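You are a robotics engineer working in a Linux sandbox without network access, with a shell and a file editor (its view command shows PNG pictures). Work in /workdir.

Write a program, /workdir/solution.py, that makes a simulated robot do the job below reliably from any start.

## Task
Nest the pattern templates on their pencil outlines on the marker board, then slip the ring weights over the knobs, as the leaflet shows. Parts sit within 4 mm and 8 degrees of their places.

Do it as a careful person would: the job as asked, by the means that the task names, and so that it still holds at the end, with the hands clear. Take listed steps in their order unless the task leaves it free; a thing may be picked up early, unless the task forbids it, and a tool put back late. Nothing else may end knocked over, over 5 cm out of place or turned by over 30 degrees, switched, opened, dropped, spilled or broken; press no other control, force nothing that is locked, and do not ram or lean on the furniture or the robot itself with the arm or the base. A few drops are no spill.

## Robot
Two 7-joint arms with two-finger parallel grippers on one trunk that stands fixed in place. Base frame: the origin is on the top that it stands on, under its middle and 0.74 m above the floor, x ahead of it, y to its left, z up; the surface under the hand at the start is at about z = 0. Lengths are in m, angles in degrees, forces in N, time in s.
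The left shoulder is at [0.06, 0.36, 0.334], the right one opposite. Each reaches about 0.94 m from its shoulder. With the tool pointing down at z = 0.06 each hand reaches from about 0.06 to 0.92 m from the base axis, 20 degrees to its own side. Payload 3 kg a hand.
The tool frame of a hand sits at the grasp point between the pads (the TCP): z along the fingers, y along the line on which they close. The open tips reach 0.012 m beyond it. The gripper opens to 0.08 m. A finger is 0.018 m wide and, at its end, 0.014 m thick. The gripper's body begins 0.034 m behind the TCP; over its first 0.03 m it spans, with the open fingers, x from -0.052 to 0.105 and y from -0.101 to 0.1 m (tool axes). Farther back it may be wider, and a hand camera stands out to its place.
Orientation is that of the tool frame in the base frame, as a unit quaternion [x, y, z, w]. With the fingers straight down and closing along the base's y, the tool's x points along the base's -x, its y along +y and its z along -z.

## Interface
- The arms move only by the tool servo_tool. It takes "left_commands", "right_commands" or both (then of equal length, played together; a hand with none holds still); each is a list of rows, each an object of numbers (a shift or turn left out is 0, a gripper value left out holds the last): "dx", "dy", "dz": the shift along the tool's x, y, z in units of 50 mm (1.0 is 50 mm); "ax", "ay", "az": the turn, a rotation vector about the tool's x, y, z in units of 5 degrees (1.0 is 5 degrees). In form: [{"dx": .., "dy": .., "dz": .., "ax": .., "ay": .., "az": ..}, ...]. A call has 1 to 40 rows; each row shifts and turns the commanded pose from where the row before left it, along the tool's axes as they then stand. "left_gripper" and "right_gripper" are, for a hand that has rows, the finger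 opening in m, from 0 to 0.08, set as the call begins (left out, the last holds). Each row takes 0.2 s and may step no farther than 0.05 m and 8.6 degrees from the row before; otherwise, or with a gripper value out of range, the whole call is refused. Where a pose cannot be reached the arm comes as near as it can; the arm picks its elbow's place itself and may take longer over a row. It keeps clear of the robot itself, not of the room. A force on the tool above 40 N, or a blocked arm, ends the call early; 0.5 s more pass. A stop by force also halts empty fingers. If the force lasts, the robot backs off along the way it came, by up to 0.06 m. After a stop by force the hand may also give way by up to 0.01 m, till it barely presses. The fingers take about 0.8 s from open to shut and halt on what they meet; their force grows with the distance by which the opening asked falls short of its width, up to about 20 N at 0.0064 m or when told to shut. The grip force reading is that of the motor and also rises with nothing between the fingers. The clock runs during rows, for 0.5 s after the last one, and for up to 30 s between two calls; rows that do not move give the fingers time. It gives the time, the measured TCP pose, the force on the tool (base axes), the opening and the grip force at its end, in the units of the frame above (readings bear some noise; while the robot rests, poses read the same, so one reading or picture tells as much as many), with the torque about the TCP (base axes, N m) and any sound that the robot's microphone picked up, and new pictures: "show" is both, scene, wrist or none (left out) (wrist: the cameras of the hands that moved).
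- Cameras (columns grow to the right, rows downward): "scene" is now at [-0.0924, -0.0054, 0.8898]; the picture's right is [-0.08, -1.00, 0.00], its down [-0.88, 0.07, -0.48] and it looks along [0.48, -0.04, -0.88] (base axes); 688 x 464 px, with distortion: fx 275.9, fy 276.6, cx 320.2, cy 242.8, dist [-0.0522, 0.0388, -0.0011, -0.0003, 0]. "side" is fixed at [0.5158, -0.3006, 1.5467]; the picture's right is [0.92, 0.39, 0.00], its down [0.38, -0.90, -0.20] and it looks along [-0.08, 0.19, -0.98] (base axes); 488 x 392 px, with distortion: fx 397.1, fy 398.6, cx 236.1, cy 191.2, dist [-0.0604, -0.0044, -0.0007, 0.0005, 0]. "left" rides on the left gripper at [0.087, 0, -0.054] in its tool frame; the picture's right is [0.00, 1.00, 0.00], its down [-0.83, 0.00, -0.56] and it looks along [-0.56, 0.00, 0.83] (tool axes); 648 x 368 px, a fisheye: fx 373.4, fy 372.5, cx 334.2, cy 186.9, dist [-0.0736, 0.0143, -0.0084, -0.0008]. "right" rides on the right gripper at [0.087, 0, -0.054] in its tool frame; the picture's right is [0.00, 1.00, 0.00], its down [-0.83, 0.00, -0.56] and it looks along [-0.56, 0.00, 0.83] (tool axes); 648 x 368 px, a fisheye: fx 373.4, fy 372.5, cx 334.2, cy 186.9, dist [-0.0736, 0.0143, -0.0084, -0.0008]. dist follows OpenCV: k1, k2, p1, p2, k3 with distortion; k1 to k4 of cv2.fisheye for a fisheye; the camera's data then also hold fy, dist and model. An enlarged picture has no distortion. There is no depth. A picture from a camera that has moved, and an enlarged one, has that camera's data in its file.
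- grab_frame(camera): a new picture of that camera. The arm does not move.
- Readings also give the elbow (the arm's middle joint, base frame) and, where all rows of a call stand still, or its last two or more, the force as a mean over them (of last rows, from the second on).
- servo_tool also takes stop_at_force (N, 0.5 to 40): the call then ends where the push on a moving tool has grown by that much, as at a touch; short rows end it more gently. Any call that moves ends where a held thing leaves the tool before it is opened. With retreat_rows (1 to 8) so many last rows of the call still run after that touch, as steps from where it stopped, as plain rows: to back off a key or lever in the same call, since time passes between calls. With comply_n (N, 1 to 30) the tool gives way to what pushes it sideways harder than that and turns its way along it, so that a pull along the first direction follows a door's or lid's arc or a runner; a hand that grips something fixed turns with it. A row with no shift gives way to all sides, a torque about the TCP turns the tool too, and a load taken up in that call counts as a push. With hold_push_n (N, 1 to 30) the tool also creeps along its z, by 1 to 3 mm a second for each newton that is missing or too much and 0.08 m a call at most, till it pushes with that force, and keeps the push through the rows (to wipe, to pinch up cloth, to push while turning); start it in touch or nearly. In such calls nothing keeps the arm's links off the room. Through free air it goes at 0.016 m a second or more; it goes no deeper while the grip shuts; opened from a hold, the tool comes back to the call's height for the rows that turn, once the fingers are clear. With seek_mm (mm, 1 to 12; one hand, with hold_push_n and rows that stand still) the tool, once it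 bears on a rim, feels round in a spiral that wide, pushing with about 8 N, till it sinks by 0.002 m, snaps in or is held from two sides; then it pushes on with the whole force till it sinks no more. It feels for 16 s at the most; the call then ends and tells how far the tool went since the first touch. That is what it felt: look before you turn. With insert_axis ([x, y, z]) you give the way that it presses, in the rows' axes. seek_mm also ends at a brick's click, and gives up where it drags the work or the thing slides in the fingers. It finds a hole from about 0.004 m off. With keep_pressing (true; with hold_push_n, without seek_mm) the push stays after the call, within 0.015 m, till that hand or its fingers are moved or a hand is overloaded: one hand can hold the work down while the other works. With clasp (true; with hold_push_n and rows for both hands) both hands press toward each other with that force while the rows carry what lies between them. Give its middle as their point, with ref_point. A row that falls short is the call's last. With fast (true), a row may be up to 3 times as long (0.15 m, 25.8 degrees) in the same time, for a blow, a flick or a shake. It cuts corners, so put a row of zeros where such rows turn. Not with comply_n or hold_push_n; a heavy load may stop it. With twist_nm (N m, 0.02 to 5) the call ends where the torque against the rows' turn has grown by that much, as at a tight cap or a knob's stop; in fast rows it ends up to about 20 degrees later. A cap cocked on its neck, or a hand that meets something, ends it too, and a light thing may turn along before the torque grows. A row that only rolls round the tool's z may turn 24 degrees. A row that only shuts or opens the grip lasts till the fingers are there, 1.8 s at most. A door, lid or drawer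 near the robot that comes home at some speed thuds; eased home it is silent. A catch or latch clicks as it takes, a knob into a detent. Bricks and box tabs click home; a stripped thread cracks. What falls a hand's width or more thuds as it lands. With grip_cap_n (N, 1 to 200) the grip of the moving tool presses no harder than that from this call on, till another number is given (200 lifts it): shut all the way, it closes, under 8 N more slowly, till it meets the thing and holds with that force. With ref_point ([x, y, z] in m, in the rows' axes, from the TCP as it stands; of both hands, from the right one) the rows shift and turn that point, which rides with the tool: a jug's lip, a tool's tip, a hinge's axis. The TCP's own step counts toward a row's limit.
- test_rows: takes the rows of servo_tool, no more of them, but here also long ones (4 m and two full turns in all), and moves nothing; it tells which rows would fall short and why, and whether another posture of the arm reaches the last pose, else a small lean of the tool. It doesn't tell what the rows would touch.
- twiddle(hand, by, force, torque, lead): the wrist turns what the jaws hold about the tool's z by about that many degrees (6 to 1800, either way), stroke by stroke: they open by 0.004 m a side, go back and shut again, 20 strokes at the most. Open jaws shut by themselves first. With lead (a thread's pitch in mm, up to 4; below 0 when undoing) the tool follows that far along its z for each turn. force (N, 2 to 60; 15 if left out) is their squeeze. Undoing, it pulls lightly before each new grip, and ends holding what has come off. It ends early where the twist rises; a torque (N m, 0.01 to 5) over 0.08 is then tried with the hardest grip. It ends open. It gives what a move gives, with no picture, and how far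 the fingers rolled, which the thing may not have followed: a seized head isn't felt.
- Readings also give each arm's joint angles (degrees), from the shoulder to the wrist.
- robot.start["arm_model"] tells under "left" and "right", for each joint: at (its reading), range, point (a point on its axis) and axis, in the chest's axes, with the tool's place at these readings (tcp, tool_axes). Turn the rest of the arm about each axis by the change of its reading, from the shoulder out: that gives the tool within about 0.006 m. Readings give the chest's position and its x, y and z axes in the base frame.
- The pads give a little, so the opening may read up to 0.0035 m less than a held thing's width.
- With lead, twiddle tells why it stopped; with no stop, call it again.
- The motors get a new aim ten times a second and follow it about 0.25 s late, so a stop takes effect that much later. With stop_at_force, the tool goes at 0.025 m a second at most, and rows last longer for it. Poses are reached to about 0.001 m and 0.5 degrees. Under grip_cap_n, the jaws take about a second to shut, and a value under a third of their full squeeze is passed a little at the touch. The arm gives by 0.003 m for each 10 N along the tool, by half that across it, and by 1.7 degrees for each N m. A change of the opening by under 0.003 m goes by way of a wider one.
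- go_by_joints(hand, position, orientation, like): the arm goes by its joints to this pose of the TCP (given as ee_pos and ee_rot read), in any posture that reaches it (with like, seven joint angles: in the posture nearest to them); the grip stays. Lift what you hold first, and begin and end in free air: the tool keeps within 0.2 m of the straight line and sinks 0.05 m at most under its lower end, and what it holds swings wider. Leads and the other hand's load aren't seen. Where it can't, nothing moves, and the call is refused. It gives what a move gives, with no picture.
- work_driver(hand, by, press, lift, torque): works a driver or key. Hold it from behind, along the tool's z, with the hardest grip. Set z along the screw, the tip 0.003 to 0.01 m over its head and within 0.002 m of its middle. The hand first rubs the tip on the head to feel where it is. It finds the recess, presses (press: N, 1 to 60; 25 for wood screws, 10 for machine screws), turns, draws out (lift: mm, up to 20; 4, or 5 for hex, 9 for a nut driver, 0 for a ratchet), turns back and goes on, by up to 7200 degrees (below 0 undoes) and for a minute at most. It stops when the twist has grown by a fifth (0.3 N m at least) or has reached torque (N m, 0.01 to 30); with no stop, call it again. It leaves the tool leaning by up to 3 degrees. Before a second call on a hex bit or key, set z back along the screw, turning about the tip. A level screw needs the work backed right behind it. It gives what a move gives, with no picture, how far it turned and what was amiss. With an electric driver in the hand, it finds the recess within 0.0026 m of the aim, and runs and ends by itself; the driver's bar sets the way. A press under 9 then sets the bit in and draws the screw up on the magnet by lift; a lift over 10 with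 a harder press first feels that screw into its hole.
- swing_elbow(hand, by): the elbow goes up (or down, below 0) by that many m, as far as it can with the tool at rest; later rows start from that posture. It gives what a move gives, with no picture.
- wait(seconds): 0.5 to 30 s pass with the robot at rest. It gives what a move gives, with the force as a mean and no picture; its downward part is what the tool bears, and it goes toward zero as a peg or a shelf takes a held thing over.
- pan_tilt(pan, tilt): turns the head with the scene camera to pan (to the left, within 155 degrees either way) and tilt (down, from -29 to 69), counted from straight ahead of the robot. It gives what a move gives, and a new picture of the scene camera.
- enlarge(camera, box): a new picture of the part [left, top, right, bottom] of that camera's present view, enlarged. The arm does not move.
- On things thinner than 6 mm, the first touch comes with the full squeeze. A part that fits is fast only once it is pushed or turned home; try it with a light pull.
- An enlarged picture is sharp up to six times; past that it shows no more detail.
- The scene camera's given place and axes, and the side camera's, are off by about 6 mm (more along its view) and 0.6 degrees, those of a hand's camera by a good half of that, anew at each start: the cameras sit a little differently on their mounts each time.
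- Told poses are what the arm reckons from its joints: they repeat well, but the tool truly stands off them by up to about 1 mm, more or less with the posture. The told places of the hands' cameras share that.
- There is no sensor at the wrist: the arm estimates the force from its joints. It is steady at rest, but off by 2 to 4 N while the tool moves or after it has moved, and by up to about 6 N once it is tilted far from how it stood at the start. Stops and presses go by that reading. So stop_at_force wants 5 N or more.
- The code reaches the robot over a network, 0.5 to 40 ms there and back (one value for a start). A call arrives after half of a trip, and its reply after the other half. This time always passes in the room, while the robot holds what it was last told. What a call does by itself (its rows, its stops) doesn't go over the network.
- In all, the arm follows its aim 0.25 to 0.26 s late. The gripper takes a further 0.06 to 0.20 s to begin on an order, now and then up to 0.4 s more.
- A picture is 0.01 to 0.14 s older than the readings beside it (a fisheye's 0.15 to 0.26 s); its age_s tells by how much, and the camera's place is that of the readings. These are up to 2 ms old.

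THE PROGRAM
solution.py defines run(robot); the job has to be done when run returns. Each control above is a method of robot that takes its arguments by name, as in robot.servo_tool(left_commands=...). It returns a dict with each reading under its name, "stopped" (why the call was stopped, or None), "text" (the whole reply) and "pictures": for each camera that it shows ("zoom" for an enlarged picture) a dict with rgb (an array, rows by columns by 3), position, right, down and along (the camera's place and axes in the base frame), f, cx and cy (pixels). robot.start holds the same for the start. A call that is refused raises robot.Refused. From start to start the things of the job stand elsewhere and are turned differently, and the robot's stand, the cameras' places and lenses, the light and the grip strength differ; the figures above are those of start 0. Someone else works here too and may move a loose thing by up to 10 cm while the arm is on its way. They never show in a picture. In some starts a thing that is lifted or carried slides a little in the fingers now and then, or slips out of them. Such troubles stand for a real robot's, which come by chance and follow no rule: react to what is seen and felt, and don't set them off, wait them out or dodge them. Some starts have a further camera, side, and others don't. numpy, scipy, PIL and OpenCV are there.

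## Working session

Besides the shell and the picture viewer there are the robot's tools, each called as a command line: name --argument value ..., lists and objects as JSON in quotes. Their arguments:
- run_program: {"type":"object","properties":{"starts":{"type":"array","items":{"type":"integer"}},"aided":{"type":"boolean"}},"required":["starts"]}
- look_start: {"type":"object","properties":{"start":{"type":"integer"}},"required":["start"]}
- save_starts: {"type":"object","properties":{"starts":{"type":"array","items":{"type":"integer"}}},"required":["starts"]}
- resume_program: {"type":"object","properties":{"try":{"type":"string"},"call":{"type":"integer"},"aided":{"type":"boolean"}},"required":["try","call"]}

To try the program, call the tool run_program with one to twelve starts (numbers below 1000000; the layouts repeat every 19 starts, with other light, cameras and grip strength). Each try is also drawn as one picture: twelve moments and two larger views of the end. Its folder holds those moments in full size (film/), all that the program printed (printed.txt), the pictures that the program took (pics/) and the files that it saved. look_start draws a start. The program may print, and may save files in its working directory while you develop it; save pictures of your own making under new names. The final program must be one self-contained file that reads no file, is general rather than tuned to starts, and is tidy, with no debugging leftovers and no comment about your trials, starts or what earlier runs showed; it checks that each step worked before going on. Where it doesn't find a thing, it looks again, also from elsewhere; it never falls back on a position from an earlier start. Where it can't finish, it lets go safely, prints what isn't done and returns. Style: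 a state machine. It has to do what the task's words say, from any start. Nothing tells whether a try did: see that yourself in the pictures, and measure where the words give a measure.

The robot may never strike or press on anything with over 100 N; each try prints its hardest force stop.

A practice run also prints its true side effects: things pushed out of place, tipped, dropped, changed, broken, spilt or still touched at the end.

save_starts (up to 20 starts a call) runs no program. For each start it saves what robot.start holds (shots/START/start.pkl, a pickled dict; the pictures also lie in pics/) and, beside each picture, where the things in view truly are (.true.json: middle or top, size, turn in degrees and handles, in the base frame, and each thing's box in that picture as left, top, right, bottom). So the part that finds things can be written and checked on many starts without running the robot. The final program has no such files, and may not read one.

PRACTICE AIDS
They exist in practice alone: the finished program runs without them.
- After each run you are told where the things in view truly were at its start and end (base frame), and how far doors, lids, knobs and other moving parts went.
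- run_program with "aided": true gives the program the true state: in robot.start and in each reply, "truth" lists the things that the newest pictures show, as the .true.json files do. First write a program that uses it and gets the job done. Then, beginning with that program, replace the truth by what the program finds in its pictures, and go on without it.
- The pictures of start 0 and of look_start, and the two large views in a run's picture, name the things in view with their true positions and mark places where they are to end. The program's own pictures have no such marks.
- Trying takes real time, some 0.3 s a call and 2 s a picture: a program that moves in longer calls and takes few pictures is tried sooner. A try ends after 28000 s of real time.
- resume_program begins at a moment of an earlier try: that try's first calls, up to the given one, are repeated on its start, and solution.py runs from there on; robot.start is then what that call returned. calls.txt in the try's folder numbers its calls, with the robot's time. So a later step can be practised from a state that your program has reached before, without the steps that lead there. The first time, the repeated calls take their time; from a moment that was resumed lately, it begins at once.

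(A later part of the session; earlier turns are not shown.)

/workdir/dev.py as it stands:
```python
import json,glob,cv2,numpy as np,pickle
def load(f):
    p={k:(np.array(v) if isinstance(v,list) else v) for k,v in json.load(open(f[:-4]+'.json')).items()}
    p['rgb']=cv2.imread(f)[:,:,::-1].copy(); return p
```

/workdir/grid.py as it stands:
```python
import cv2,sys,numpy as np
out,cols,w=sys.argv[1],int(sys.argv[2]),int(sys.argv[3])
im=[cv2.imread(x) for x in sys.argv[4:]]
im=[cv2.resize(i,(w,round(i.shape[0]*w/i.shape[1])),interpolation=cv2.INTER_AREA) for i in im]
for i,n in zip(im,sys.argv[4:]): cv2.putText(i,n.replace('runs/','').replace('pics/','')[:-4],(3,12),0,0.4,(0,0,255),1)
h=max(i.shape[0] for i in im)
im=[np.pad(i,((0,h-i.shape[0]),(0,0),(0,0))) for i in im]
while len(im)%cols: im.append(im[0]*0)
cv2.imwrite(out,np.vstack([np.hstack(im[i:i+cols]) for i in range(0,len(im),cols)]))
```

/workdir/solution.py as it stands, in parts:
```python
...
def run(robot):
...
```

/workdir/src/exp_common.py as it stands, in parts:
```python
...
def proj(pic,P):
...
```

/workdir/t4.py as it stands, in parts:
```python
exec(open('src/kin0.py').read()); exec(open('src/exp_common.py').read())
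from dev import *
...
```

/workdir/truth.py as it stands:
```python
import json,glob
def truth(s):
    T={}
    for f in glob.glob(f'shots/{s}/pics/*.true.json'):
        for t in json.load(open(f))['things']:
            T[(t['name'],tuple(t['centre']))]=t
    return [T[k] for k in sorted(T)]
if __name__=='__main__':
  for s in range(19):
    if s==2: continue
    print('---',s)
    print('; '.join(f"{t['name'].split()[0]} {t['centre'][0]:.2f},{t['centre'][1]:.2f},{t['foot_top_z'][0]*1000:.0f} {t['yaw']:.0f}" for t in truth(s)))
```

run_program --starts '[0,1,3,4,5,6,7,8,9,10,11,12]'

```text
start 0: the program ran to its end; ended at 9 s after 9 calls; force stops 0; side effects: none; picture: runs/009_start0/film.png
truly, at the start (base frame, m): marker board middle [0.334, 0.011, 0.007], turned 165.0 degrees; pocket flap template middle [0.634, 0.416, 0.015], turned 94.0 degrees; pocket flap template middle [0.275, 0.268, 0.021], turned 90.0 degrees; diamond gusset template middle [0.271, -0.285, 0.021], turned -4.0 degrees; vent gusset template middle [0.177, -0.43, 0.015], turned 125.0 degrees; vent gusset template middle [0.277, -0.423, 0.021], turned 57.0 degrees; pocket flap template middle [0.362, 0.422, 0.021], turned 90.0 degrees; pocket flap template middle [0.362, 0.268, 0.021], turned -90.0 degrees; cuff template middle [0.368, -0.272, 0.021], turned -90.0 degrees; zip guard template middle [0.587, -0.449, 0.015], turned 87.0 degrees; placket template middle [0.457, -0.268, 0.021], turned -90.0 degrees; sleeve tab template middle [0.4, -0.544, 0.015], turned -161.0 degrees; ring weight middle [0.453, 0.459, 0.013], turned -90.0 degrees; ring weight middle [0.267, 0.449, 0.013], turned -86.0 degrees; ring weight middle [0.464, 0.56, 0.007], turned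 -76.0 degrees; ring weight middle [0.452, 0.371, 0.013], turned 1.0 degrees
truly, at the end (base frame, m): marker board middle [0.334, 0.011, 0.007], turned 165.0 degrees; pocket flap template middle [0.634, 0.416, 0.015], turned 94.0 degrees; pocket flap template middle [0.275, 0.268, 0.021], turned 90.0 degrees; diamond gusset template middle [0.271, -0.285, 0.021], turned -4.0 degrees; vent gusset template middle [0.177, -0.43, 0.015], turned 125.0 degrees; vent gusset template middle [0.277, -0.423, 0.021], turned 57.0 degrees; pocket flap template middle [0.362, 0.422, 0.021], turned 90.0 degrees; pocket flap template middle [0.362, 0.268, 0.021], turned -90.0 degrees; cuff template middle [0.368, -0.272, 0.021], turned -90.0 degrees; zip guard template middle [0.587, -0.449, 0.015], turned 87.0 degrees; placket template middle [0.457, -0.268, 0.021], turned -90.0 degrees; sleeve tab template middle [0.4, -0.544, 0.015], turned -161.0 degrees; ring weight middle [0.453, 0.459, 0.013], turned -90.0 degrees; ring weight middle [0.267, 0.449, 0.013], turned -86.0 degrees; ring weight middle [0.464, 0.56, 0.007], turned -76.0 degrees; ring weight middle [0.452, 0.371, 0.013], turned 1.0 degrees

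start 1: the program ran to its end; ended at 9 s after 9 calls; force stops 0; side effects: none; picture: runs/009_start1/film.png
truly, at the start (base frame, m): marker board middle [0.355, -0.09, 0.007], turned -90.0 degrees; pocket flap template middle [0.275, 0.322, 0.021], turned -90.0 degrees; pocket flap template middle [0.194, 0.155, 0.015], turned 89.0 degrees; diamond gusset template middle [0.167, -0.208, 0.015], turned 9.0 degrees; vent gusset template middle [0.135, -0.605, 0.015], turned -70.0 degrees; vent gusset template middle [0.555, -0.496, 0.015], turned 27.0 degrees; pocket flap template middle [0.393, 0.357, 0.021], turned -175.0 degrees; pocket flap template middle [0.362, 0.168, 0.021], turned -90.0 degrees; cuff template middle [0.368, -0.372, 0.021], turned -90.0 degrees; zip guard template middle [0.358, -0.522, 0.021], turned -170.0 degrees; placket template middle [0.457, -0.368, 0.021], turned -90.0 degrees; sleeve tab template middle [0.457, -0.522, 0.021], turned -90.0 degrees; ring weight middle [0.435, 0.207, 0.013], turned -159.0 degrees; ring weight middle [0.521, 0.212, 0.007], turned 158.0 degrees; ring weight middle [0.641, 0.276, 0.007], turned -58.0 degrees; ring weight middle [0.287, 0.211, 0.013], turned -117.0 degrees
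truly, at the end (base frame, m): marker board middle [0.355, -0.09, 0.007], turned -90.0 degrees; pocket flap template middle [0.275, 0.322, 0.021], turned -90.0 degrees; pocket flap template middle [0.194, 0.155, 0.015], turned 89.0 degrees; diamond gusset template middle [0.167, -0.208, 0.015], turned 9.0 degrees; vent gusset template middle [0.135, -0.605, 0.015], turned -70.0 degrees; vent gusset template middle [0.555, -0.496, 0.015], turned 27.0 degrees; pocket flap template middle [0.393, 0.357, 0.021], turned -175.0 degrees; pocket flap template middle [0.362, 0.168, 0.021], turned -90.0 degrees; cuff template middle [0.368, -0.372, 0.021], turned -90.0 degrees; zip guard template middle [0.358, -0.522, 0.021], turned -170.0 degrees; placket template middle [0.457, -0.368, 0.021], turned -90.0 degrees; sleeve tab template middle [0.457, -0.522, 0.021], turned -90.0 degrees; ring weight middle [0.435, 0.207, 0.013], turned -159.0 degrees; ring weight middle [0.521, 0.212, 0.007], turned 158.0 degrees; ring weight middle [0.641, 0.276, 0.007], turned -58.0 degrees; ring weight middle [0.287, 0.211, 0.013], turned -117.0 degrees

start 3: the program ran to its end; ended at 8 s after 9 calls; force stops 0; side effects: none; picture: runs/009_start3/film.png
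truly, at the start (base frame, m): marker board middle [0.343, -0.092, 0.007], turned -91.0 degrees; pocket flap template middle [0.275, 0.322, 0.021], turned -90.0 degrees; pocket flap template middle [0.275, 0.168, 0.021], turned 90.0 degrees; diamond gusset template middle [0.263, -0.395, 0.021], turned 50.0 degrees; vent gusset template middle [0.424, -0.561, 0.021], turned -67.0 degrees; vent gusset template middle [0.323, -0.519, 0.021], turned -155.0 degrees; pocket flap template middle [0.362, 0.322, 0.021], turned 90.0 degrees; pocket flap template middle [0.362, 0.168, 0.021], turned -90.0 degrees; cuff template middle [0.368, -0.372, 0.021], turned -90.0 degrees; zip guard template middle [0.314, -0.646, 0.015], turned -169.0 degrees; placket template middle [0.457, -0.368, 0.021], turned -90.0 degrees; sleeve tab template middle [0.654, -0.442, 0.015], turned 122.0 degrees; ring weight middle [0.414, 0.471, 0.007], turned 131.0 degrees; ring weight middle [0.111, 0.216, 0.007], turned -18.0 degrees; ring weight middle [0.438, 0.15, 0.013], turned 124.0 degrees; ring weight middle [0.557, 0.177, 0.007], turned -152.0 degrees
truly, at the end (base frame, m): marker board middle [0.343, -0.092, 0.007], turned -91.0 degrees; pocket flap template middle [0.275, 0.322, 0.021], turned -90.0 degrees; pocket flap template middle [0.275, 0.168, 0.021], turned 90.0 degrees; diamond gusset template middle [0.263, -0.395, 0.021], turned 50.0 degrees; vent gusset template middle [0.424, -0.561, 0.021], turned -67.0 degrees; vent gusset template middle [0.323, -0.519, 0.021], turned -155.0 degrees; pocket flap template middle [0.362, 0.322, 0.021], turned 90.0 degrees; pocket flap template middle [0.362, 0.168, 0.021], turned -90.0 degrees; cuff template middle [0.368,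 -0.372, 0.021], turned -90.0 degrees; zip guard template middle [0.314, -0.646, 0.015], turned -169.0 degrees; placket template middle [0.457, -0.368, 0.021], turned -90.0 degrees; sleeve tab template middle [0.654, -0.442, 0.015], turned 122.0 degrees; ring weight middle [0.414, 0.471, 0.007], turned 131.0 degrees; ring weight middle [0.111, 0.216, 0.007], turned -18.0 degrees; ring weight middle [0.438, 0.15, 0.013], turned 124.0 degrees; ring weight middle [0.557, 0.177, 0.007], turned -152.0 degrees

start 4: the program ran to its end; ended at 9 s after 9 calls; force stops 0; side effects: none; picture: runs/009_start4/film.png
truly, at the start (base frame, m): marker board middle [0.331, -0.077, 0.007], turned 3.0 degrees; pocket flap template middle [0.593, 0.251, 0.015], turned -95.0 degrees; pocket flap template middle [0.275, 0.168, 0.021], turned 90.0 degrees; diamond gusset template middle [0.266, -0.554, 0.021], turned -12.0 degrees; vent gusset template middle [0.1, -0.47, 0.015], turned 30.0 degrees; vent gusset template middle [0.568, -0.438, 0.015], turned 88.0 degrees; pocket flap template middle [0.164, 0.227, 0.015], turned -97.0 degrees; pocket flap template middle [0.362, 0.168, 0.021], turned -90.0 degrees; cuff template middle [0.368, -0.372, 0.021], turned -90.0 degrees; zip guard template middle [0.368, -0.533, 0.021], turned -90.0 degrees; placket template middle [0.457, -0.368, 0.021], turned -90.0 degrees; sleeve tab template middle [0.457, -0.522, 0.021], turned -90.0 degrees; ring weight middle [0.453, 0.114, 0.013], turned -33.0 degrees; ring weight middle [0.585, 0.433, 0.007], turned 171.0 degrees; ring weight middle [0.298, 0.281, 0.013], turned 75.0 degrees; ring weight middle [0.445, 0.276, 0.013], turned 27.0 degrees
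truly, at the end (base frame, m): marker board middle [0.331, -0.077, 0.007], turned 3.0 degrees; pocket flap template middle [0.593, 0.251, 0.015], turned -95.0 degrees; pocket flap template middle [0.275, 0.168, 0.021], turned 90.0 degrees; diamond gusset template middle [0.266, -0.554, 0.021], turned -12.0 degrees; vent gusset template middle [0.1, -0.47, 0.015], turned 30.0 degrees; vent gusset template middle [0.568, -0.438, 0.015], turned 88.0 degrees; pocket flap template middle [0.164, 0.227, 0.015], turned -97.0 degrees; pocket flap template middle [0.362, 0.168, 0.021], turned -90.0 degrees; cuff template middle [0.368, -0.372, 0.021], turned -90.0 degrees; zip guard template middle [0.368, -0.533, 0.021], turned -90.0 degrees; placket template middle [0.457, -0.368, 0.021], turned -90.0 degrees; sleeve tab template middle [0.457, -0.522, 0.021], turned -90.0 degrees; ring weight middle [0.453, 0.114, 0.013], turned -33.0 degrees; ring weight middle [0.585, 0.433, 0.007], turned 171.0 degrees; ring weight middle [0.298, 0.281, 0.013], turned 75.0 degrees; ring weight middle [0.445, 0.276, 0.013], turned 27.0 degrees

start 5: the program ran to its end; ended at 10 s after 9 calls; force stops 0; side effects: none; picture: runs/009_start5/film.png
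truly, at the start (base frame, m): marker board middle [0.331, 0.159, 0.007], turned -92.0 degrees; pocket flap template middle [0.225, 0.572, 0.021], turned -90.0 degrees; pocket flap template middle [0.225, 0.418, 0.021], turned 90.0 degrees; diamond gusset template middle [0.108, -0.099, 0.015], turned 7.0 degrees; vent gusset template middle [0.572, -0.203, 0.015], turned -163.0 degrees; vent gusset template middle [0.221, -0.301, 0.021], turned -127.0 degrees; pocket flap template middle [0.312, 0.572, 0.021], turned 90.0 degrees; pocket flap template middle [0.349, 0.412, 0.021], turned -92.0 degrees; cuff template middle [0.318, -0.122, 0.021], turned -90.0 degrees; zip guard template middle [0.106, -0.229, 0.015], turned 95.0 degrees; placket template middle [0.407, -0.118, 0.021], turned -90.0 degrees; sleeve tab template middle [0.407, -0.272, 0.021], turned -90.0 degrees; ring weight middle [0.396, 0.719, 0.007], turned 160.0 degrees; ring weight middle [0.119, 0.585, 0.007], turned -13.0 degrees; ring weight middle [0.564, 0.602, 0.007], turned -167.0 degrees; ring weight middle [0.415, 0.399, 0.013], turned 89.0 degrees
truly, at the end (base frame, m): marker board middle [0.331, 0.159, 0.007], turned -92.0 degrees; pocket flap template middle [0.225, 0.572, 0.021], turned -90.0 degrees; pocket flap template middle [0.225, 0.418, 0.021], turned 90.0 degrees; diamond gusset template middle [0.108, -0.099, 0.015], turned 7.0 degrees; vent gusset template middle [0.572, -0.203, 0.015], turned -163.0 degrees; vent gusset template middle [0.221, -0.301, 0.021], turned -127.0 degrees; pocket flap template middle [0.312, 0.572, 0.021], turned 90.0 degrees; pocket flap template middle [0.349, 0.412, 0.021], turned -92.0 degrees; cuff template middle [0.318, -0.122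, 0.021], turned -90.0 degrees; zip guard template middle [0.106, -0.229, 0.015], turned 95.0 degrees; placket template middle [0.407, -0.118, 0.021], turned -90.0 degrees; sleeve tab template middle [0.407, -0.272, 0.021], turned -90.0 degrees; ring weight middle [0.396, 0.719, 0.007], turned 160.0 degrees; ring weight middle [0.119, 0.585, 0.007], turned -13.0 degrees; ring weight middle [0.564, 0.602, 0.007], turned -167.0 degrees; ring weight middle [0.415, 0.399, 0.013], turned 89.0 degrees

start 6: the program ran to its end; ended at 9 s after 9 calls; force stops 0; side effects: none; picture: runs/009_start6/film.png
truly, at the start (base frame, m): marker board middle [0.345, 0.106, 0.007], turned -93.0 degrees; pocket flap template middle [0.275, 0.522, 0.021], turned -90.0 degrees; pocket flap template middle [0.275, 0.368, 0.021], turned 90.0 degrees; diamond gusset template middle [0.333, -0.101, 0.021], turned 8.0 degrees; vent gusset template middle [0.34, -0.312, 0.021], turned 44.0 degrees; vent gusset template middle [0.119, -0.115, 0.015], turned -75.0 degrees; pocket flap template middle [0.362, 0.522, 0.021], turned 90.0 degrees; pocket flap template middle [0.362, 0.368, 0.021], turned -90.0 degrees; cuff template middle [0.638, -0.231, 0.015], turned -102.0 degrees; zip guard template middle [0.075, -0.234, 0.015], turned 34.0 degrees; placket template middle [0.258, -0.165, 0.021], turned 91.0 degrees; sleeve tab template middle [0.457, -0.322, 0.021], turned -90.0 degrees; ring weight middle [0.428, 0.652, 0.007], turned -123.0 degrees; ring weight middle [0.447, 0.442, 0.013], turned 156.0 degrees; ring weight middle [0.549, 0.543, 0.007], turned 145.0 degrees; ring weight middle [0.59, 0.443, 0.007], turned -89.0 degrees
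truly, at the end (base frame, m): marker board middle [0.345, 0.106, 0.007], turned -93.0 degrees; pocket flap template middle [0.275, 0.522, 0.021], turned -90.0 degrees; pocket flap template middle [0.275, 0.368, 0.021], turned 90.0 degrees; diamond gusset template middle [0.333, -0.101, 0.021], turned 8.0 degrees; vent gusset template middle [0.34, -0.312, 0.021], turned 44.0 degrees; vent gusset template middle [0.119, -0.115, 0.015], turned -75.0 degrees; pocket flap template middle [0.362, 0.522, 0.021], turned 90.0 degrees; pocket flap template middle [0.362, 0.368, 0.021], turned -90.0 degrees; cuff template middle [0.638, -0.231, 0.015], turned -102.0 degrees; zip guard template middle [0.075, -0.234, 0.015], turned 34.0 degrees; placket template middle [0.258, -0.165, 0.021], turned 91.0 degrees; sleeve tab template middle [0.457, -0.322, 0.021], turned -90.0 degrees; ring weight middle [0.428, 0.652, 0.007], turned -123.0 degrees; ring weight middle [0.447, 0.442, 0.013], turned 156.0 degrees; ring weight middle [0.549, 0.543, 0.007], turned 145.0 degrees; ring weight middle [0.59, 0.443, 0.007], turned -89.0 degrees

start 7: the program ran to its end; ended at 9 s after 9 calls; force stops 0; side effects: none; picture: runs/009_start7/film.png
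truly, at the start (base frame, m): marker board middle [0.337, 0.166, 0.007], turned -92.0 degrees; pocket flap template middle [0.225, 0.572, 0.021], turned -90.0 degrees; pocket flap template middle [0.087, 0.54, 0.015], turned -87.0 degrees; diamond gusset template middle [0.11, -0.066, 0.015], turned 143.0 degrees; vent gusset template middle [0.198, -0.181, 0.021], turned -50.0 degrees; vent gusset template middle [0.525, -0.376, 0.015], turned 111.0 degrees; pocket flap template middle [0.312, 0.572, 0.021], turned 90.0 degrees; pocket flap template middle [0.388, 0.449, 0.021], turned 89.0 degrees; cuff template middle [0.318, -0.122, 0.021], turned -90.0 degrees; zip guard template middle [0.314, -0.297, 0.021], turned 176.0 degrees; placket template middle [0.407, -0.118, 0.021], turned -90.0 degrees; sleeve tab template middle [0.407, -0.272, 0.021], turned -90.0 degrees; ring weight middle [0.574, 0.575, 0.007], turned -25.0 degrees; ring weight middle [0.361, 0.721, 0.007], turned -140.0 degrees; ring weight middle [0.232, 0.4, 0.013], turned 130.0 degrees; ring weight middle [0.508, 0.464, 0.007], turned 169.0 degrees
truly, at the end (base frame, m): marker board middle [0.337, 0.166, 0.007], turned -92.0 degrees; pocket flap template middle [0.225, 0.572, 0.021], turned -90.0 degrees; pocket flap template middle [0.087, 0.54, 0.015], turned -87.0 degrees; diamond gusset template middle [0.11, -0.066, 0.015], turned 143.0 degrees; vent gusset template middle [0.198, -0.181, 0.021], turned -50.0 degrees; vent gusset template middle [0.525, -0.376, 0.015], turned 111.0 degrees; pocket flap template middle [0.312, 0.572, 0.021], turned 90.0 degrees; pocket flap template middle [0.388, 0.449, 0.021], turned 89.0 degrees; cuff template middle [0.318, -0.122,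 0.021], turned -90.0 degrees; zip guard template middle [0.314, -0.297, 0.021], turned 176.0 degrees; placket template middle [0.407, -0.118, 0.021], turned -90.0 degrees; sleeve tab template middle [0.407, -0.272, 0.021], turned -90.0 degrees; ring weight middle [0.574, 0.575, 0.007], turned -25.0 degrees; ring weight middle [0.361, 0.721, 0.007], turned -140.0 degrees; ring weight middle [0.232, 0.4, 0.013], turned 130.0 degrees; ring weight middle [0.508, 0.464, 0.007], turned 169.0 degrees

start 8: the program ran to its end; ended at 8 s after 9 calls; force stops 0; side effects: none; picture: runs/009_start8/film.png
truly, at the start (base frame, m): marker board middle [0.361, -0.087, 0.007], turned -89.0 degrees; pocket flap template middle [0.275, 0.322, 0.021], turned -90.0 degrees; pocket flap template middle [0.336, 0.146, 0.021], turned 34.0 degrees; diamond gusset template middle [0.175, -0.197, 0.015], turned 177.0 degrees; vent gusset template middle [0.372, -0.651, 0.015], turned -11.0 degrees; vent gusset template middle [0.211, -0.591, 0.015], turned -134.0 degrees; pocket flap template middle [0.362, 0.322, 0.021], turned 90.0 degrees; pocket flap template middle [0.179, 0.002, 0.015], turned 89.0 degrees; cuff template middle [0.368, -0.372, 0.021], turned -90.0 degrees; zip guard template middle [0.558, -0.413, 0.015], turned 85.0 degrees; placket template middle [0.457, -0.368, 0.021], turned -90.0 degrees; sleeve tab template middle [0.571, -0.559, 0.015], turned 79.0 degrees; ring weight middle [0.165, 0.219, 0.007], turned -34.0 degrees; ring weight middle [0.605, 0.413, 0.007], turned -13.0 degrees; ring weight middle [0.513, 0.442, 0.007], turned 92.0 degrees; ring weight middle [0.462, 0.182, 0.013], turned 60.0 degrees
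truly, at the end (base frame, m): marker board middle [0.361, -0.087, 0.007], turned -89.0 degrees; pocket flap template middle [0.275, 0.322, 0.021], turned -90.0 degrees; pocket flap template middle [0.336, 0.146, 0.021], turned 34.0 degrees; diamond gusset template middle [0.175, -0.197, 0.015], turned 177.0 degrees; vent gusset template middle [0.372, -0.651, 0.015], turned -11.0 degrees; vent gusset template middle [0.211, -0.591, 0.015], turned -134.0 degrees; pocket flap template middle [0.362, 0.322, 0.021], turned 90.0 degrees; pocket flap template middle [0.179, 0.002, 0.015], turned 89.0 degrees; cuff template middle [0.368, -0.372, 0.021], turned -90.0 degrees; zip guard template middle [0.558, -0.413, 0.015], turned 85.0 degrees; placket template middle [0.457, -0.368, 0.021], turned -90.0 degrees; sleeve tab template middle [0.571, -0.559, 0.015], turned 79.0 degrees; ring weight middle [0.165, 0.219, 0.007], turned -34.0 degrees; ring weight middle [0.605, 0.413, 0.007], turned -13.0 degrees; ring weight middle [0.513, 0.442, 0.007], turned 92.0 degrees; ring weight middle [0.462, 0.182, 0.013], turned 60.0 degrees

start 9: the program ran to its end; ended at 10 s after 9 calls; force stops 0; side effects: none; picture: runs/009_start9/film.png
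truly, at the start (base frame, m): marker board middle [0.296, 0.154, 0.007], turned -90.0 degrees; pocket flap template middle [0.043, 0.52, 0.015], turned 56.0 degrees; pocket flap template middle [0.225, 0.418, 0.021], turned 90.0 degrees; diamond gusset template middle [0.271, -0.294, 0.021], turned 173.0 degrees; vent gusset template middle [0.245, -0.06, 0.021], turned -119.0 degrees; vent gusset template middle [0.391, -0.246, 0.021], turned -74.0 degrees; pocket flap template middle [0.574, 0.555, 0.015], turned -48.0 degrees; pocket flap template middle [0.312, 0.418, 0.021], turned -90.0 degrees; cuff template middle [0.318, -0.122, 0.021], turned -90.0 degrees; zip guard template middle [0.548, -0.205, 0.015], turned 92.0 degrees; placket template middle [0.407, -0.118, 0.021], turned -90.0 degrees; sleeve tab template middle [0.407, -0.365, 0.015], turned 179.0 degrees; ring weight middle [0.423, 0.467, 0.013], turned -157.0 degrees; ring weight middle [0.254, 0.533, 0.013], turned 52.0 degrees; ring weight middle [0.35, 0.706, 0.007], turned -102.0 degrees; ring weight middle [0.403, 0.381, 0.013], turned -90.0 degrees
truly, at the end (base frame, m): marker board middle [0.296, 0.154, 0.007], turned -90.0 degrees; pocket flap template middle [0.043, 0.52, 0.015], turned 56.0 degrees; pocket flap template middle [0.225, 0.418, 0.021], turned 90.0 degrees; diamond gusset template middle [0.271, -0.294, 0.021], turned 173.0 degrees; vent gusset template middle [0.245, -0.06, 0.021], turned -119.0 degrees; vent gusset template middle [0.391, -0.246, 0.021], turned -74.0 degrees; pocket flap template middle [0.574, 0.555, 0.015], turned -48.0 degrees; pocket flap template middle [0.312, 0.418, 0.021], turned -90.0 degrees; cuff template middle [0.318, -0.122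, 0.021], turned -90.0 degrees; zip guard template middle [0.548, -0.205, 0.015], turned 92.0 degrees; placket template middle [0.407, -0.118, 0.021], turned -90.0 degrees; sleeve tab template middle [0.407, -0.365, 0.015], turned 179.0 degrees; ring weight middle [0.423, 0.467, 0.013], turned -157.0 degrees; ring weight middle [0.254, 0.533, 0.013], turned 52.0 degrees; ring weight middle [0.35, 0.706, 0.007], turned -102.0 degrees; ring weight middle [0.403, 0.381, 0.013], turned -90.0 degrees

start 10: the program ran to its end; ended at 9 s after 9 calls; force stops 0; side effects: none; picture: runs/009_start10/film.png
truly, at the start (base frame, m): marker board middle [0.342, -0.09, 0.007], turned -90.0 degrees; pocket flap template middle [0.266, 0.319, 0.021], turned -89.0 degrees; pocket flap template middle [0.268, 0.165, 0.021], turned 91.0 degrees; diamond gusset template middle [0.387, -0.352, 0.021], turned 78.0 degrees; vent gusset template middle [0.283, -0.287, 0.021], turned -60.0 degrees; vent gusset template middle [0.208, -0.637, 0.015], turned 121.0 degrees; pocket flap template middle [0.352, 0.321, 0.021], turned 91.0 degrees; pocket flap template middle [0.355, 0.167, 0.021], turned -89.0 degrees; cuff template middle [0.174, -0.47, 0.015], turned 109.0 degrees; zip guard template middle [0.316, -0.512, 0.021], turned -142.0 degrees; placket template middle [0.457, -0.368, 0.021], turned -90.0 degrees; sleeve tab template middle [0.457, -0.522, 0.021], turned -90.0 degrees; ring weight middle [0.568, 0.237, 0.007], turned -76.0 degrees; ring weight middle [0.541, 0.374, 0.007], turned -57.0 degrees; ring weight middle [0.456, 0.151, 0.013], turned -145.0 degrees; ring weight middle [0.601, 0.14, 0.007], turned -19.0 degrees
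truly, at the end (base frame, m): marker board middle [0.342, -0.09, 0.007], turned -90.0 degrees; pocket flap template middle [0.266, 0.319, 0.021], turned -89.0 degrees; pocket flap template middle [0.268, 0.165, 0.021], turned 91.0 degrees; diamond gusset template middle [0.387, -0.352, 0.021], turned 78.0 degrees; vent gusset template middle [0.283, -0.287, 0.021], turned -60.0 degrees; vent gusset template middle [0.208, -0.637, 0.015], turned 121.0 degrees; pocket flap template middle [0.352, 0.321, 0.021], turned 91.0 degrees; pocket flap template middle [0.355, 0.167, 0.021], turned -89.0 degrees; cuff template middle [0.174, -0.47, 0.015], turned 109.0 degrees; zip guard template middle [0.316, -0.512, 0.021], turned -142.0 degrees; placket template middle [0.457, -0.368, 0.021], turned -90.0 degrees; sleeve tab template middle [0.457, -0.522, 0.021], turned -90.0 degrees; ring weight middle [0.568, 0.237, 0.007], turned -76.0 degrees; ring weight middle [0.541, 0.374, 0.007], turned -57.0 degrees; ring weight middle [0.456, 0.151, 0.013], turned -145.0 degrees; ring weight middle [0.601, 0.14, 0.007], turned -19.0 degrees

start 11: the program ran to its end; ended at 9 s after 9 calls; force stops 0; side effects: none; picture: runs/009_start11/film.png
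truly, at the start (base frame, m): marker board middle [0.25, 0.155, 0.007], turned -7.0 degrees; pocket flap template middle [0.225, 0.572, 0.021], turned -90.0 degrees; pocket flap template middle [0.276, 0.406, 0.021], turned -3.0 degrees; diamond gusset template middle [0.23, -0.07, 0.021], turned -70.0 degrees; vent gusset template middle [0.497, -0.092, 0.015], turned 51.0 degrees; vent gusset template middle [0.428, -0.391, 0.015], turned -103.0 degrees; pocket flap template middle [0.327, 0.709, 0.015], turned 176.0 degrees; pocket flap template middle [0.095, 0.528, 0.015], turned 66.0 degrees; cuff template middle [0.318, -0.122, 0.021], turned -90.0 degrees; zip guard template middle [0.05, -0.115, 0.015], turned -83.0 degrees; placket template middle [0.407, -0.118, 0.021], turned -90.0 degrees; sleeve tab template middle [0.493, -0.207, 0.015], turned 110.0 degrees; ring weight middle [0.573, 0.487, 0.007], turned -167.0 degrees; ring weight middle [0.495, 0.447, 0.007], turned 100.0 degrees; ring weight middle [0.389, 0.578, 0.013], turned 180.0 degrees; ring weight middle [0.297, 0.508, 0.013], turned 94.0 degrees
truly, at the end (base frame, m): marker board middle [0.25, 0.155, 0.007], turned -7.0 degrees; pocket flap template middle [0.225, 0.572, 0.021], turned -90.0 degrees; pocket flap template middle [0.276, 0.406, 0.021], turned -3.0 degrees; diamond gusset template middle [0.23, -0.07, 0.021], turned -70.0 degrees; vent gusset template middle [0.497, -0.092, 0.015], turned 51.0 degrees; vent gusset template middle [0.428, -0.391, 0.015], turned -103.0 degrees; pocket flap template middle [0.327, 0.709, 0.015], turned 176.0 degrees; pocket flap template middle [0.095, 0.528, 0.015], turned 66.0 degrees; cuff template middle [0.318, -0.122, 0.021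], turned -90.0 degrees; zip guard template middle [0.05, -0.115, 0.015], turned -83.0 degrees; placket template middle [0.407, -0.118, 0.021], turned -90.0 degrees; sleeve tab template middle [0.493, -0.207, 0.015], turned 110.0 degrees; ring weight middle [0.573, 0.487, 0.007], turned -167.0 degrees; ring weight middle [0.495, 0.447, 0.007], turned 100.0 degrees; ring weight middle [0.389, 0.578, 0.013], turned 180.0 degrees; ring weight middle [0.297, 0.508, 0.013], turned 94.0 degrees

start 12: the program ran to its end; ended at 8 s after 9 calls; force stops 0; side effects: none; picture: runs/009_start12/film.png
truly, at the start (base frame, m): marker board middle [0.382, -0.096, 0.007], turned -90.0 degrees; pocket flap template middle [0.275, 0.322, 0.021], turned -90.0 degrees; pocket flap template middle [0.275, 0.168, 0.021], turned 90.0 degrees; diamond gusset template middle [0.28, -0.32, 0.021], turned -70.0 degrees; vent gusset template middle [0.466, -0.542, 0.021], turned -101.0 degrees; pocket flap template middle [0.405, 0.323, 0.021], turned 174.0 degrees; pocket flap template middle [0.351, 0.161, 0.021], turned 89.0 degrees; cuff template middle [0.368, -0.372, 0.021], turned -90.0 degrees; zip guard template middle [0.179, -0.561, 0.015], turned 125.0 degrees; placket template middle [0.457, -0.368, 0.021], turned -90.0 degrees; sleeve tab template middle [0.171, -0.418, 0.015], turned -84.0 degrees; ring weight middle [0.624, 0.205, 0.007], turned 165.0 degrees; ring weight middle [0.281, 0.465, 0.007], turned 97.0 degrees; ring weight middle [0.551, 0.208, 0.007], turned -89.0 degrees; ring weight middle [0.582, 0.274, 0.007], turned -26.0 degrees; ring weight middle [0.297, -0.506, 0.013], turned -21.0 degrees
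truly, at the end (base frame, m): marker board middle [0.382, -0.096, 0.007], turned -90.0 degrees; pocket flap template middle [0.275, 0.322, 0.021], turned -90.0 degrees; pocket flap template middle [0.275, 0.168, 0.021], turned 90.0 degrees; diamond gusset template middle [0.28, -0.32, 0.021], turned -70.0 degrees; vent gusset template middle [0.144, -0.218, 0.015], turned 128.0 degrees; vent gusset template middle [0.466, -0.542, 0.021], turned -101.0 degrees; pocket flap template middle [0.405, 0.323, 0.021], turned 174.0 degrees; pocket flap template middle [0.351, 0.161, 0.021], turned 89.0 degrees; cuff template middle [0.368, -0.372, 0.021], turned -90.0 degrees; zip guard template middle [0.179, -0.561, 0.015], turned 125.0 degrees; placket template middle [0.457, -0.368, 0.021], turned -90.0 degrees; sleeve tab template middle [0.171, -0.418, 0.015], turned -84.0 degrees; ring weight middle [0.624, 0.205, 0.007], turned 165.0 degrees; ring weight middle [0.281, 0.465, 0.007], turned 97.0 degrees; ring weight middle [0.551, 0.208, 0.007], turned -89.0 degrees; ring weight middle [0.582, 0.274, 0.007], turned -26.0 degrees
```

run_program --starts '[13,14,15,16,17,18]'

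```text
start 13: the program ran to its end; ended at 9 s after 9 calls; force stops 0; side effects: none; picture: runs/010_start13/film.png
truly, at the start (base frame, m): marker board middle [0.353, -0.095, 0.007], turned -87.0 degrees; pocket flap template middle [0.262, 0.33, 0.021], turned -91.0 degrees; pocket flap template middle [0.259, 0.176, 0.021], turned 89.0 degrees; diamond gusset template middle [0.284, -0.497, 0.021], turned 170.0 degrees; vent gusset template middle [0.123, -0.466, 0.015], turned -155.0 degrees; vent gusset template middle [0.341, -0.661, 0.015], turned 96.0 degrees; pocket flap template middle [0.349, 0.328, 0.021], turned 89.0 degrees; pocket flap template middle [0.346, 0.174, 0.021], turned -91.0 degrees; cuff template middle [0.368, -0.372, 0.021], turned -90.0 degrees; zip guard template middle [0.368, -0.533, 0.021], turned -90.0 degrees; placket template middle [0.457, -0.368, 0.021], turned -90.0 degrees; sleeve tab template middle [0.573, -0.566, 0.015], turned -52.0 degrees; ring weight middle [0.596, 0.426, 0.007], turned -6.0 degrees; ring weight middle [0.654, 0.217, 0.007], turned 171.0 degrees; ring weight middle [0.317, 0.478, 0.007], turned 16.0 degrees; ring weight middle [0.428, 0.308, 0.013], turned -89.0 degrees
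truly, at the end (base frame, m): marker board middle [0.353, -0.095, 0.007], turned -87.0 degrees; pocket flap template middle [0.262, 0.33, 0.021], turned -91.0 degrees; pocket flap template middle [0.259, 0.176, 0.021], turned 89.0 degrees; diamond gusset template middle [0.284, -0.497, 0.021], turned 170.0 degrees; vent gusset template middle [0.123, -0.466, 0.015], turned -155.0 degrees; vent gusset template middle [0.341, -0.661, 0.015], turned 96.0 degrees; pocket flap template middle [0.349, 0.328, 0.021], turned 89.0 degrees; pocket flap template middle [0.346, 0.174, 0.021], turned -91.0 degrees; cuff template middle [0.368, -0.372, 0.021], turned -90.0 degrees; zip guard template middle [0.368, -0.533, 0.021], turned -90.0 degrees; placket template middle [0.457, -0.368, 0.021], turned -90.0 degrees; sleeve tab template middle [0.573, -0.566, 0.015], turned -52.0 degrees; ring weight middle [0.596, 0.426, 0.007], turned -6.0 degrees; ring weight middle [0.654, 0.217, 0.007], turned 171.0 degrees; ring weight middle [0.317, 0.478, 0.007], turned 16.0 degrees; ring weight middle [0.428, 0.308, 0.013], turned -89.0 degrees

start 14: the program ran to its end; ended at 10 s after 9 calls; force stops 0; side effects: none; picture: runs/010_start14/film.png
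truly, at the start (base frame, m): marker board middle [0.365, -0.093, 0.007], turned -89.0 degrees; pocket flap template middle [0.275, 0.322, 0.021], turned -90.0 degrees; pocket flap template middle [0.275, 0.168, 0.021], turned 90.0 degrees; diamond gusset template middle [0.408, -0.542, 0.021], turned -175.0 degrees; vent gusset template middle [0.139, -0.453, 0.015], turned 91.0 degrees; vent gusset template middle [0.166, -0.3, 0.015], turned 23.0 degrees; pocket flap template middle [0.362, 0.322, 0.021], turned 90.0 degrees; pocket flap template middle [0.156, 0.221, 0.015], turned 88.0 degrees; cuff template middle [0.368, -0.372, 0.021], turned -90.0 degrees; zip guard template middle [0.613, -0.404, 0.015], turned 30.0 degrees; placket template middle [0.457, -0.368, 0.021], turned -90.0 degrees; sleeve tab template middle [0.315, -0.642, 0.015], turned 171.0 degrees; ring weight middle [0.597, 0.205, 0.007], turned 127.0 degrees; ring weight middle [0.441, 0.189, 0.013], turned -1.0 degrees; ring weight middle [0.371, 0.472, 0.007], turned 81.0 degrees; ring weight middle [0.149, 0.055, 0.007], turned 157.0 degrees
truly, at the end (base frame, m): marker board middle [0.365, -0.093, 0.007], turned -89.0 degrees; pocket flap template middle [0.275, 0.322, 0.021], turned -90.0 degrees; pocket flap template middle [0.275, 0.168, 0.021], turned 90.0 degrees; diamond gusset template middle [0.408, -0.542, 0.021], turned -175.0 degrees; vent gusset template middle [0.139, -0.453, 0.015], turned 91.0 degrees; vent gusset template middle [0.166, -0.3, 0.015], turned 23.0 degrees; pocket flap template middle [0.362, 0.322, 0.021], turned 90.0 degrees; pocket flap template middle [0.156, 0.221, 0.015], turned 88.0 degrees; cuff template middle [0.368, -0.372, 0.021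], turned -90.0 degrees; zip guard template middle [0.613, -0.404, 0.015], turned 30.0 degrees; placket template middle [0.457, -0.368, 0.021], turned -90.0 degrees; sleeve tab template middle [0.315, -0.642, 0.015], turned 171.0 degrees; ring weight middle [0.597, 0.205, 0.007], turned 127.0 degrees; ring weight middle [0.441, 0.189, 0.013], turned -1.0 degrees; ring weight middle [0.371, 0.472, 0.007], turned 81.0 degrees; ring weight middle [0.149, 0.055, 0.007], turned 157.0 degrees

start 15: the program ran to its end; ended at 9 s after 9 calls; force stops 0; side effects: none; picture: runs/010_start15/film.png
truly, at the start (base frame, m): marker board middle [0.37, -0.087, 0.007], turned -89.0 degrees; pocket flap template middle [0.274, 0.352, 0.021], turned -98.0 degrees; pocket flap template middle [0.254, 0.199, 0.021], turned 82.0 degrees; diamond gusset template middle [0.203, -0.569, 0.015], turned -123.0 degrees; vent gusset template middle [0.269, -0.372, 0.021], turned -123.0 degrees; vent gusset template middle [0.174, -0.452, 0.015], turned -140.0 degrees; pocket flap template middle [0.36, 0.34, 0.021], turned 82.0 degrees; pocket flap template middle [0.34, 0.188, 0.021], turned -98.0 degrees; cuff template middle [0.146, -0.161, 0.015], turned 90.0 degrees; zip guard template middle [0.389, -0.53, 0.021], turned 96.0 degrees; placket template middle [0.403, -0.323, 0.021], turned 8.0 degrees; sleeve tab template middle [0.5, -0.645, 0.015], turned -16.0 degrees; ring weight middle [0.439, 0.322, 0.013], turned 93.0 degrees; ring weight middle [0.653, 0.266, 0.007], turned 92.0 degrees; ring weight middle [0.444, 0.154, 0.013], turned 49.0 degrees; ring weight middle [0.552, 0.18, 0.007], turned -92.0 degrees
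truly, at the end (base frame, m): marker board middle [0.37, -0.087, 0.007], turned -89.0 degrees; pocket flap template middle [0.274, 0.352, 0.021], turned -98.0 degrees; pocket flap template middle [0.254, 0.199, 0.021], turned 82.0 degrees; diamond gusset template middle [0.203, -0.569, 0.015], turned -123.0 degrees; vent gusset template middle [0.269, -0.372, 0.021], turned -123.0 degrees; vent gusset template middle [0.174, -0.452, 0.015], turned -140.0 degrees; pocket flap template middle [0.36, 0.34, 0.021], turned 82.0 degrees; pocket flap template middle [0.34, 0.188, 0.021], turned -98.0 degrees; cuff template middle [0.146, -0.161, 0.015], turned 90.0 degrees; zip guard template middle [0.389, -0.53, 0.021], turned 96.0 degrees; placket template middle [0.403, -0.323, 0.021], turned 8.0 degrees; sleeve tab template middle [0.5, -0.645, 0.015], turned -16.0 degrees; ring weight middle [0.439, 0.322, 0.013], turned 93.0 degrees; ring weight middle [0.653, 0.266, 0.007], turned 92.0 degrees; ring weight middle [0.444, 0.154, 0.013], turned 49.0 degrees; ring weight middle [0.552, 0.18, 0.007], turned -92.0 degrees

start 16: the program ran to its end; ended at 9 s after 9 calls; force stops 0; side effects: none; picture: runs/010_start16/film.png
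truly, at the start (base frame, m): marker board middle [0.283, -0.004, 0.007], turned 176.0 degrees; pocket flap template middle [0.275, 0.422, 0.021], turned -90.0 degrees; pocket flap template middle [0.275, 0.268, 0.021], turned 90.0 degrees; diamond gusset template middle [0.156, -0.246, 0.015], turned 143.0 degrees; vent gusset template middle [0.297, -0.189, 0.021], turned 83.0 degrees; vent gusset template middle [0.625, -0.434, 0.015], turned -58.0 degrees; pocket flap template middle [0.362, 0.422, 0.021], turned 90.0 degrees; pocket flap template middle [0.362, 0.268, 0.021], turned -90.0 degrees; cuff template middle [0.368, -0.272, 0.021], turned -90.0 degrees; zip guard template middle [0.276, -0.535, 0.015], turned -30.0 degrees; placket template middle [0.457, -0.268, 0.021], turned -90.0 degrees; sleeve tab template middle [0.423, -0.515, 0.015], turned 179.0 degrees; ring weight middle [0.57, 0.289, 0.007], turned 2.0 degrees; ring weight middle [0.585, 0.541, 0.007], turned -169.0 degrees; ring weight middle [0.649, 0.44, 0.007], turned -171.0 degrees; ring weight middle [0.435, 0.321, 0.013], turned -108.0 degrees
truly, at the end (base frame, m): marker board middle [0.283, -0.004, 0.007], turned 176.0 degrees; pocket flap template middle [0.275, 0.422, 0.021], turned -90.0 degrees; pocket flap template middle [0.275, 0.268, 0.021], turned 90.0 degrees; diamond gusset template middle [0.156, -0.246, 0.015], turned 143.0 degrees; vent gusset template middle [0.297, -0.189, 0.021], turned 83.0 degrees; vent gusset template middle [0.625, -0.434, 0.015], turned -58.0 degrees; pocket flap template middle [0.362, 0.422, 0.021], turned 90.0 degrees; pocket flap template middle [0.362, 0.268, 0.021], turned -90.0 degrees; cuff template middle [0.368, -0.272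, 0.021], turned -90.0 degrees; zip guard template middle [0.276, -0.535, 0.015], turned -30.0 degrees; placket template middle [0.457, -0.268, 0.021], turned -90.0 degrees; sleeve tab template middle [0.423, -0.515, 0.015], turned 179.0 degrees; ring weight middle [0.57, 0.289, 0.007], turned 2.0 degrees; ring weight middle [0.585, 0.541, 0.007], turned -169.0 degrees; ring weight middle [0.649, 0.44, 0.007], turned -171.0 degrees; ring weight middle [0.435, 0.321, 0.013], turned -108.0 degrees

start 17: the program ran to its end; ended at 8 s after 9 calls; force stops 0; side effects: none; picture: runs/010_start17/film.png
truly, at the start (base frame, m): marker board middle [0.305, -0.09, 0.007], turned -90.0 degrees; pocket flap template middle [0.225, 0.322, 0.021], turned -90.0 degrees; pocket flap template middle [0.225, 0.168, 0.021], turned 90.0 degrees; diamond gusset template middle [0.383, -0.329, 0.021], turned 92.0 degrees; vent gusset template middle [0.104, -0.241, 0.015], turned -143.0 degrees; vent gusset template middle [0.276, -0.348, 0.021], turned -87.0 degrees; pocket flap template middle [0.312, 0.322, 0.021], turned 90.0 degrees; pocket flap template middle [0.389, 0.464, 0.015], turned 177.0 degrees; cuff template middle [0.4, -0.64, 0.015], turned -4.0 degrees; zip guard template middle [0.318, -0.533, 0.021], turned -90.0 degrees; placket template middle [0.358, -0.415, 0.021], turned -174.0 degrees; sleeve tab template middle [0.531, -0.495, 0.015], turned -121.0 degrees; ring weight middle [0.618, 0.187, 0.007], turned -40.0 degrees; ring weight middle [0.592, 0.27, 0.007], turned 106.0 degrees; ring weight middle [0.519, 0.47, 0.007], turned -21.0 degrees; ring weight middle [0.411, 0.212, 0.013], turned -58.0 degrees
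truly, at the end (base frame, m): marker board middle [0.305, -0.09, 0.007], turned -90.0 degrees; pocket flap template middle [0.225, 0.322, 0.021], turned -90.0 degrees; pocket flap template middle [0.225, 0.168, 0.021], turned 90.0 degrees; diamond gusset template middle [0.383, -0.329, 0.021], turned 92.0 degrees; vent gusset template middle [0.104, -0.241, 0.015], turned -143.0 degrees; vent gusset template middle [0.276, -0.348, 0.021], turned -87.0 degrees; pocket flap template middle [0.312, 0.322, 0.021], turned 90.0 degrees; pocket flap template middle [0.389, 0.464, 0.015], turned 177.0 degrees; cuff template middle [0.4, -0.64, 0.015], turned -4.0 degrees; zip guard template middle [0.318, -0.533, 0.021], turned -90.0 degrees; placket template middle [0.358, -0.415, 0.021], turned -174.0 degrees; sleeve tab template middle [0.531, -0.495, 0.015], turned -121.0 degrees; ring weight middle [0.618, 0.187, 0.007], turned -40.0 degrees; ring weight middle [0.592, 0.27, 0.007], turned 106.0 degrees; ring weight middle [0.519, 0.47, 0.007], turned -21.0 degrees; ring weight middle [0.411, 0.212, 0.013], turned -58.0 degrees

start 18: the program ran to its end; ended at 10 s after 9 calls; force stops 0; side effects: none; picture: runs/010_start18/film.png
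truly, at the start (base frame, m): marker board middle [0.311, 0.11, 0.007], turned 176.0 degrees; pocket flap template middle [0.306, 0.505, 0.021], turned -174.0 degrees; pocket flap template middle [0.275, 0.368, 0.021], turned 90.0 degrees; diamond gusset template middle [0.528, -0.2, 0.015], turned 93.0 degrees; vent gusset template middle [0.094, -0.103, 0.015], turned -168.0 degrees; vent gusset template middle [0.506, -0.416, 0.015], turned 124.0 degrees; pocket flap template middle [0.623, 0.452, 0.015], turned 87.0 degrees; pocket flap template middle [0.409, 0.325, 0.021], turned 3.0 degrees; cuff template middle [0.368, -0.172, 0.021], turned -90.0 degrees; zip guard template middle [0.284, -0.333, 0.021], turned -106.0 degrees; placket template middle [0.457, -0.168, 0.021], turned -90.0 degrees; sleeve tab template middle [0.137, -0.234, 0.015], turned 101.0 degrees; ring weight middle [0.462, 0.478, 0.013], turned -99.0 degrees; ring weight middle [0.551, 0.653, 0.007], turned 116.0 degrees; ring weight middle [0.385, 0.662, 0.007], turned 114.0 degrees; ring weight middle [0.537, 0.374, 0.007], turned -52.0 degrees
truly, at the end (base frame, m): marker board middle [0.311, 0.11, 0.007], turned 176.0 degrees; pocket flap template middle [0.306, 0.505, 0.021], turned -174.0 degrees; pocket flap template middle [0.275, 0.368, 0.021], turned 90.0 degrees; diamond gusset template middle [0.528, -0.2, 0.015], turned 93.0 degrees; vent gusset template middle [0.094, -0.103, 0.015], turned -168.0 degrees; vent gusset template middle [0.506, -0.416, 0.015], turned 124.0 degrees; pocket flap template middle [0.623, 0.452, 0.015], turned 87.0 degrees; pocket flap template middle [0.409, 0.325, 0.021], turned 3.0 degrees; cuff template middle [0.368, -0.172, 0.021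], turned -90.0 degrees; zip guard template middle [0.284, -0.333, 0.021], turned -106.0 degrees; placket template middle [0.457, -0.168, 0.021], turned -90.0 degrees; sleeve tab template middle [0.137, -0.234, 0.015], turned 101.0 degrees; ring weight middle [0.462, 0.478, 0.013], turned -99.0 degrees; ring weight middle [0.551, 0.653, 0.007], turned 116.0 degrees; ring weight middle [0.385, 0.662, 0.007], turned 114.0 degrees; ring weight middle [0.537, 0.374, 0.007], turned -52.0 degrees
```

```bash
cd /workdir; ls runs; ls runs/009_start0/pics; python grid.py pics/a.png 4 380 $(for s in 1 5 6 7 9 11 15 17; do ls runs/0{09,10}_start$s/pics/00[34]_zoom.png 2>/dev/null; done)
```

```text
002_start0
003_start0
004_start14
005_start14
006_start14
007_start14
008_start0
009_start0
009_start1
009_start10
009_start11
009_start12
009_start3
009_start4
009_start5
009_start6
009_start7
009_start8
009_start9
010_start13
010_start14
010_start15
010_start16
010_start17
010_start18
000_left.json
000_left.png
000_right.json
000_right.png
000_scene.json
000_scene.png
000_side.json
000_side.png
003_zoom.json
003_zoom.png
004_zoom.json
004_zoom.png
007_zoom.json
007_zoom.png
010_zoom.json
010_zoom.png
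```

```bash
cd /workdir
cat > t5.py <<'E'
exec(open('src/kin0.py').read()); exec(open('src/exp_common.py').read())
from dev import *
def top(pic,s=.003,z=0):
    x,y=np.meshgrid(np.arange(.85,-.15,-s),np.arange(.85,-.85,-s),indexing='ij')
    return cv2.remap(pic['rgb'],proj(pic,np.stack([x,y,0*x+z],-1)).astype('f4'),None,cv2.INTER_LINEAR)
out=[]
for s in (1,5,6,7,9,11,12,15,17,10,13,18):
    d=glob.glob(f'runs/009_start{s}')+glob.glob(f'runs/010_start{s}')
    a,b=[top(load(f'{d[0]}/pics/00{i}_zoom.png'),.0036) for i in (3,4)]
    w=a.shape[1]//2; im=np.hstack([a[:,:w],b[:,w:]]); cv2.putText(im,str(s),(5,20),0,.7,(255,0,0),2); out.append(im)
cv2.imwrite('pics/a.png',np.vstack([np.hstack(out[i:i+3]) for i in range(0,12,3)])[:,:,::-1])
E
python t5.py
```

```text
(no output)
```

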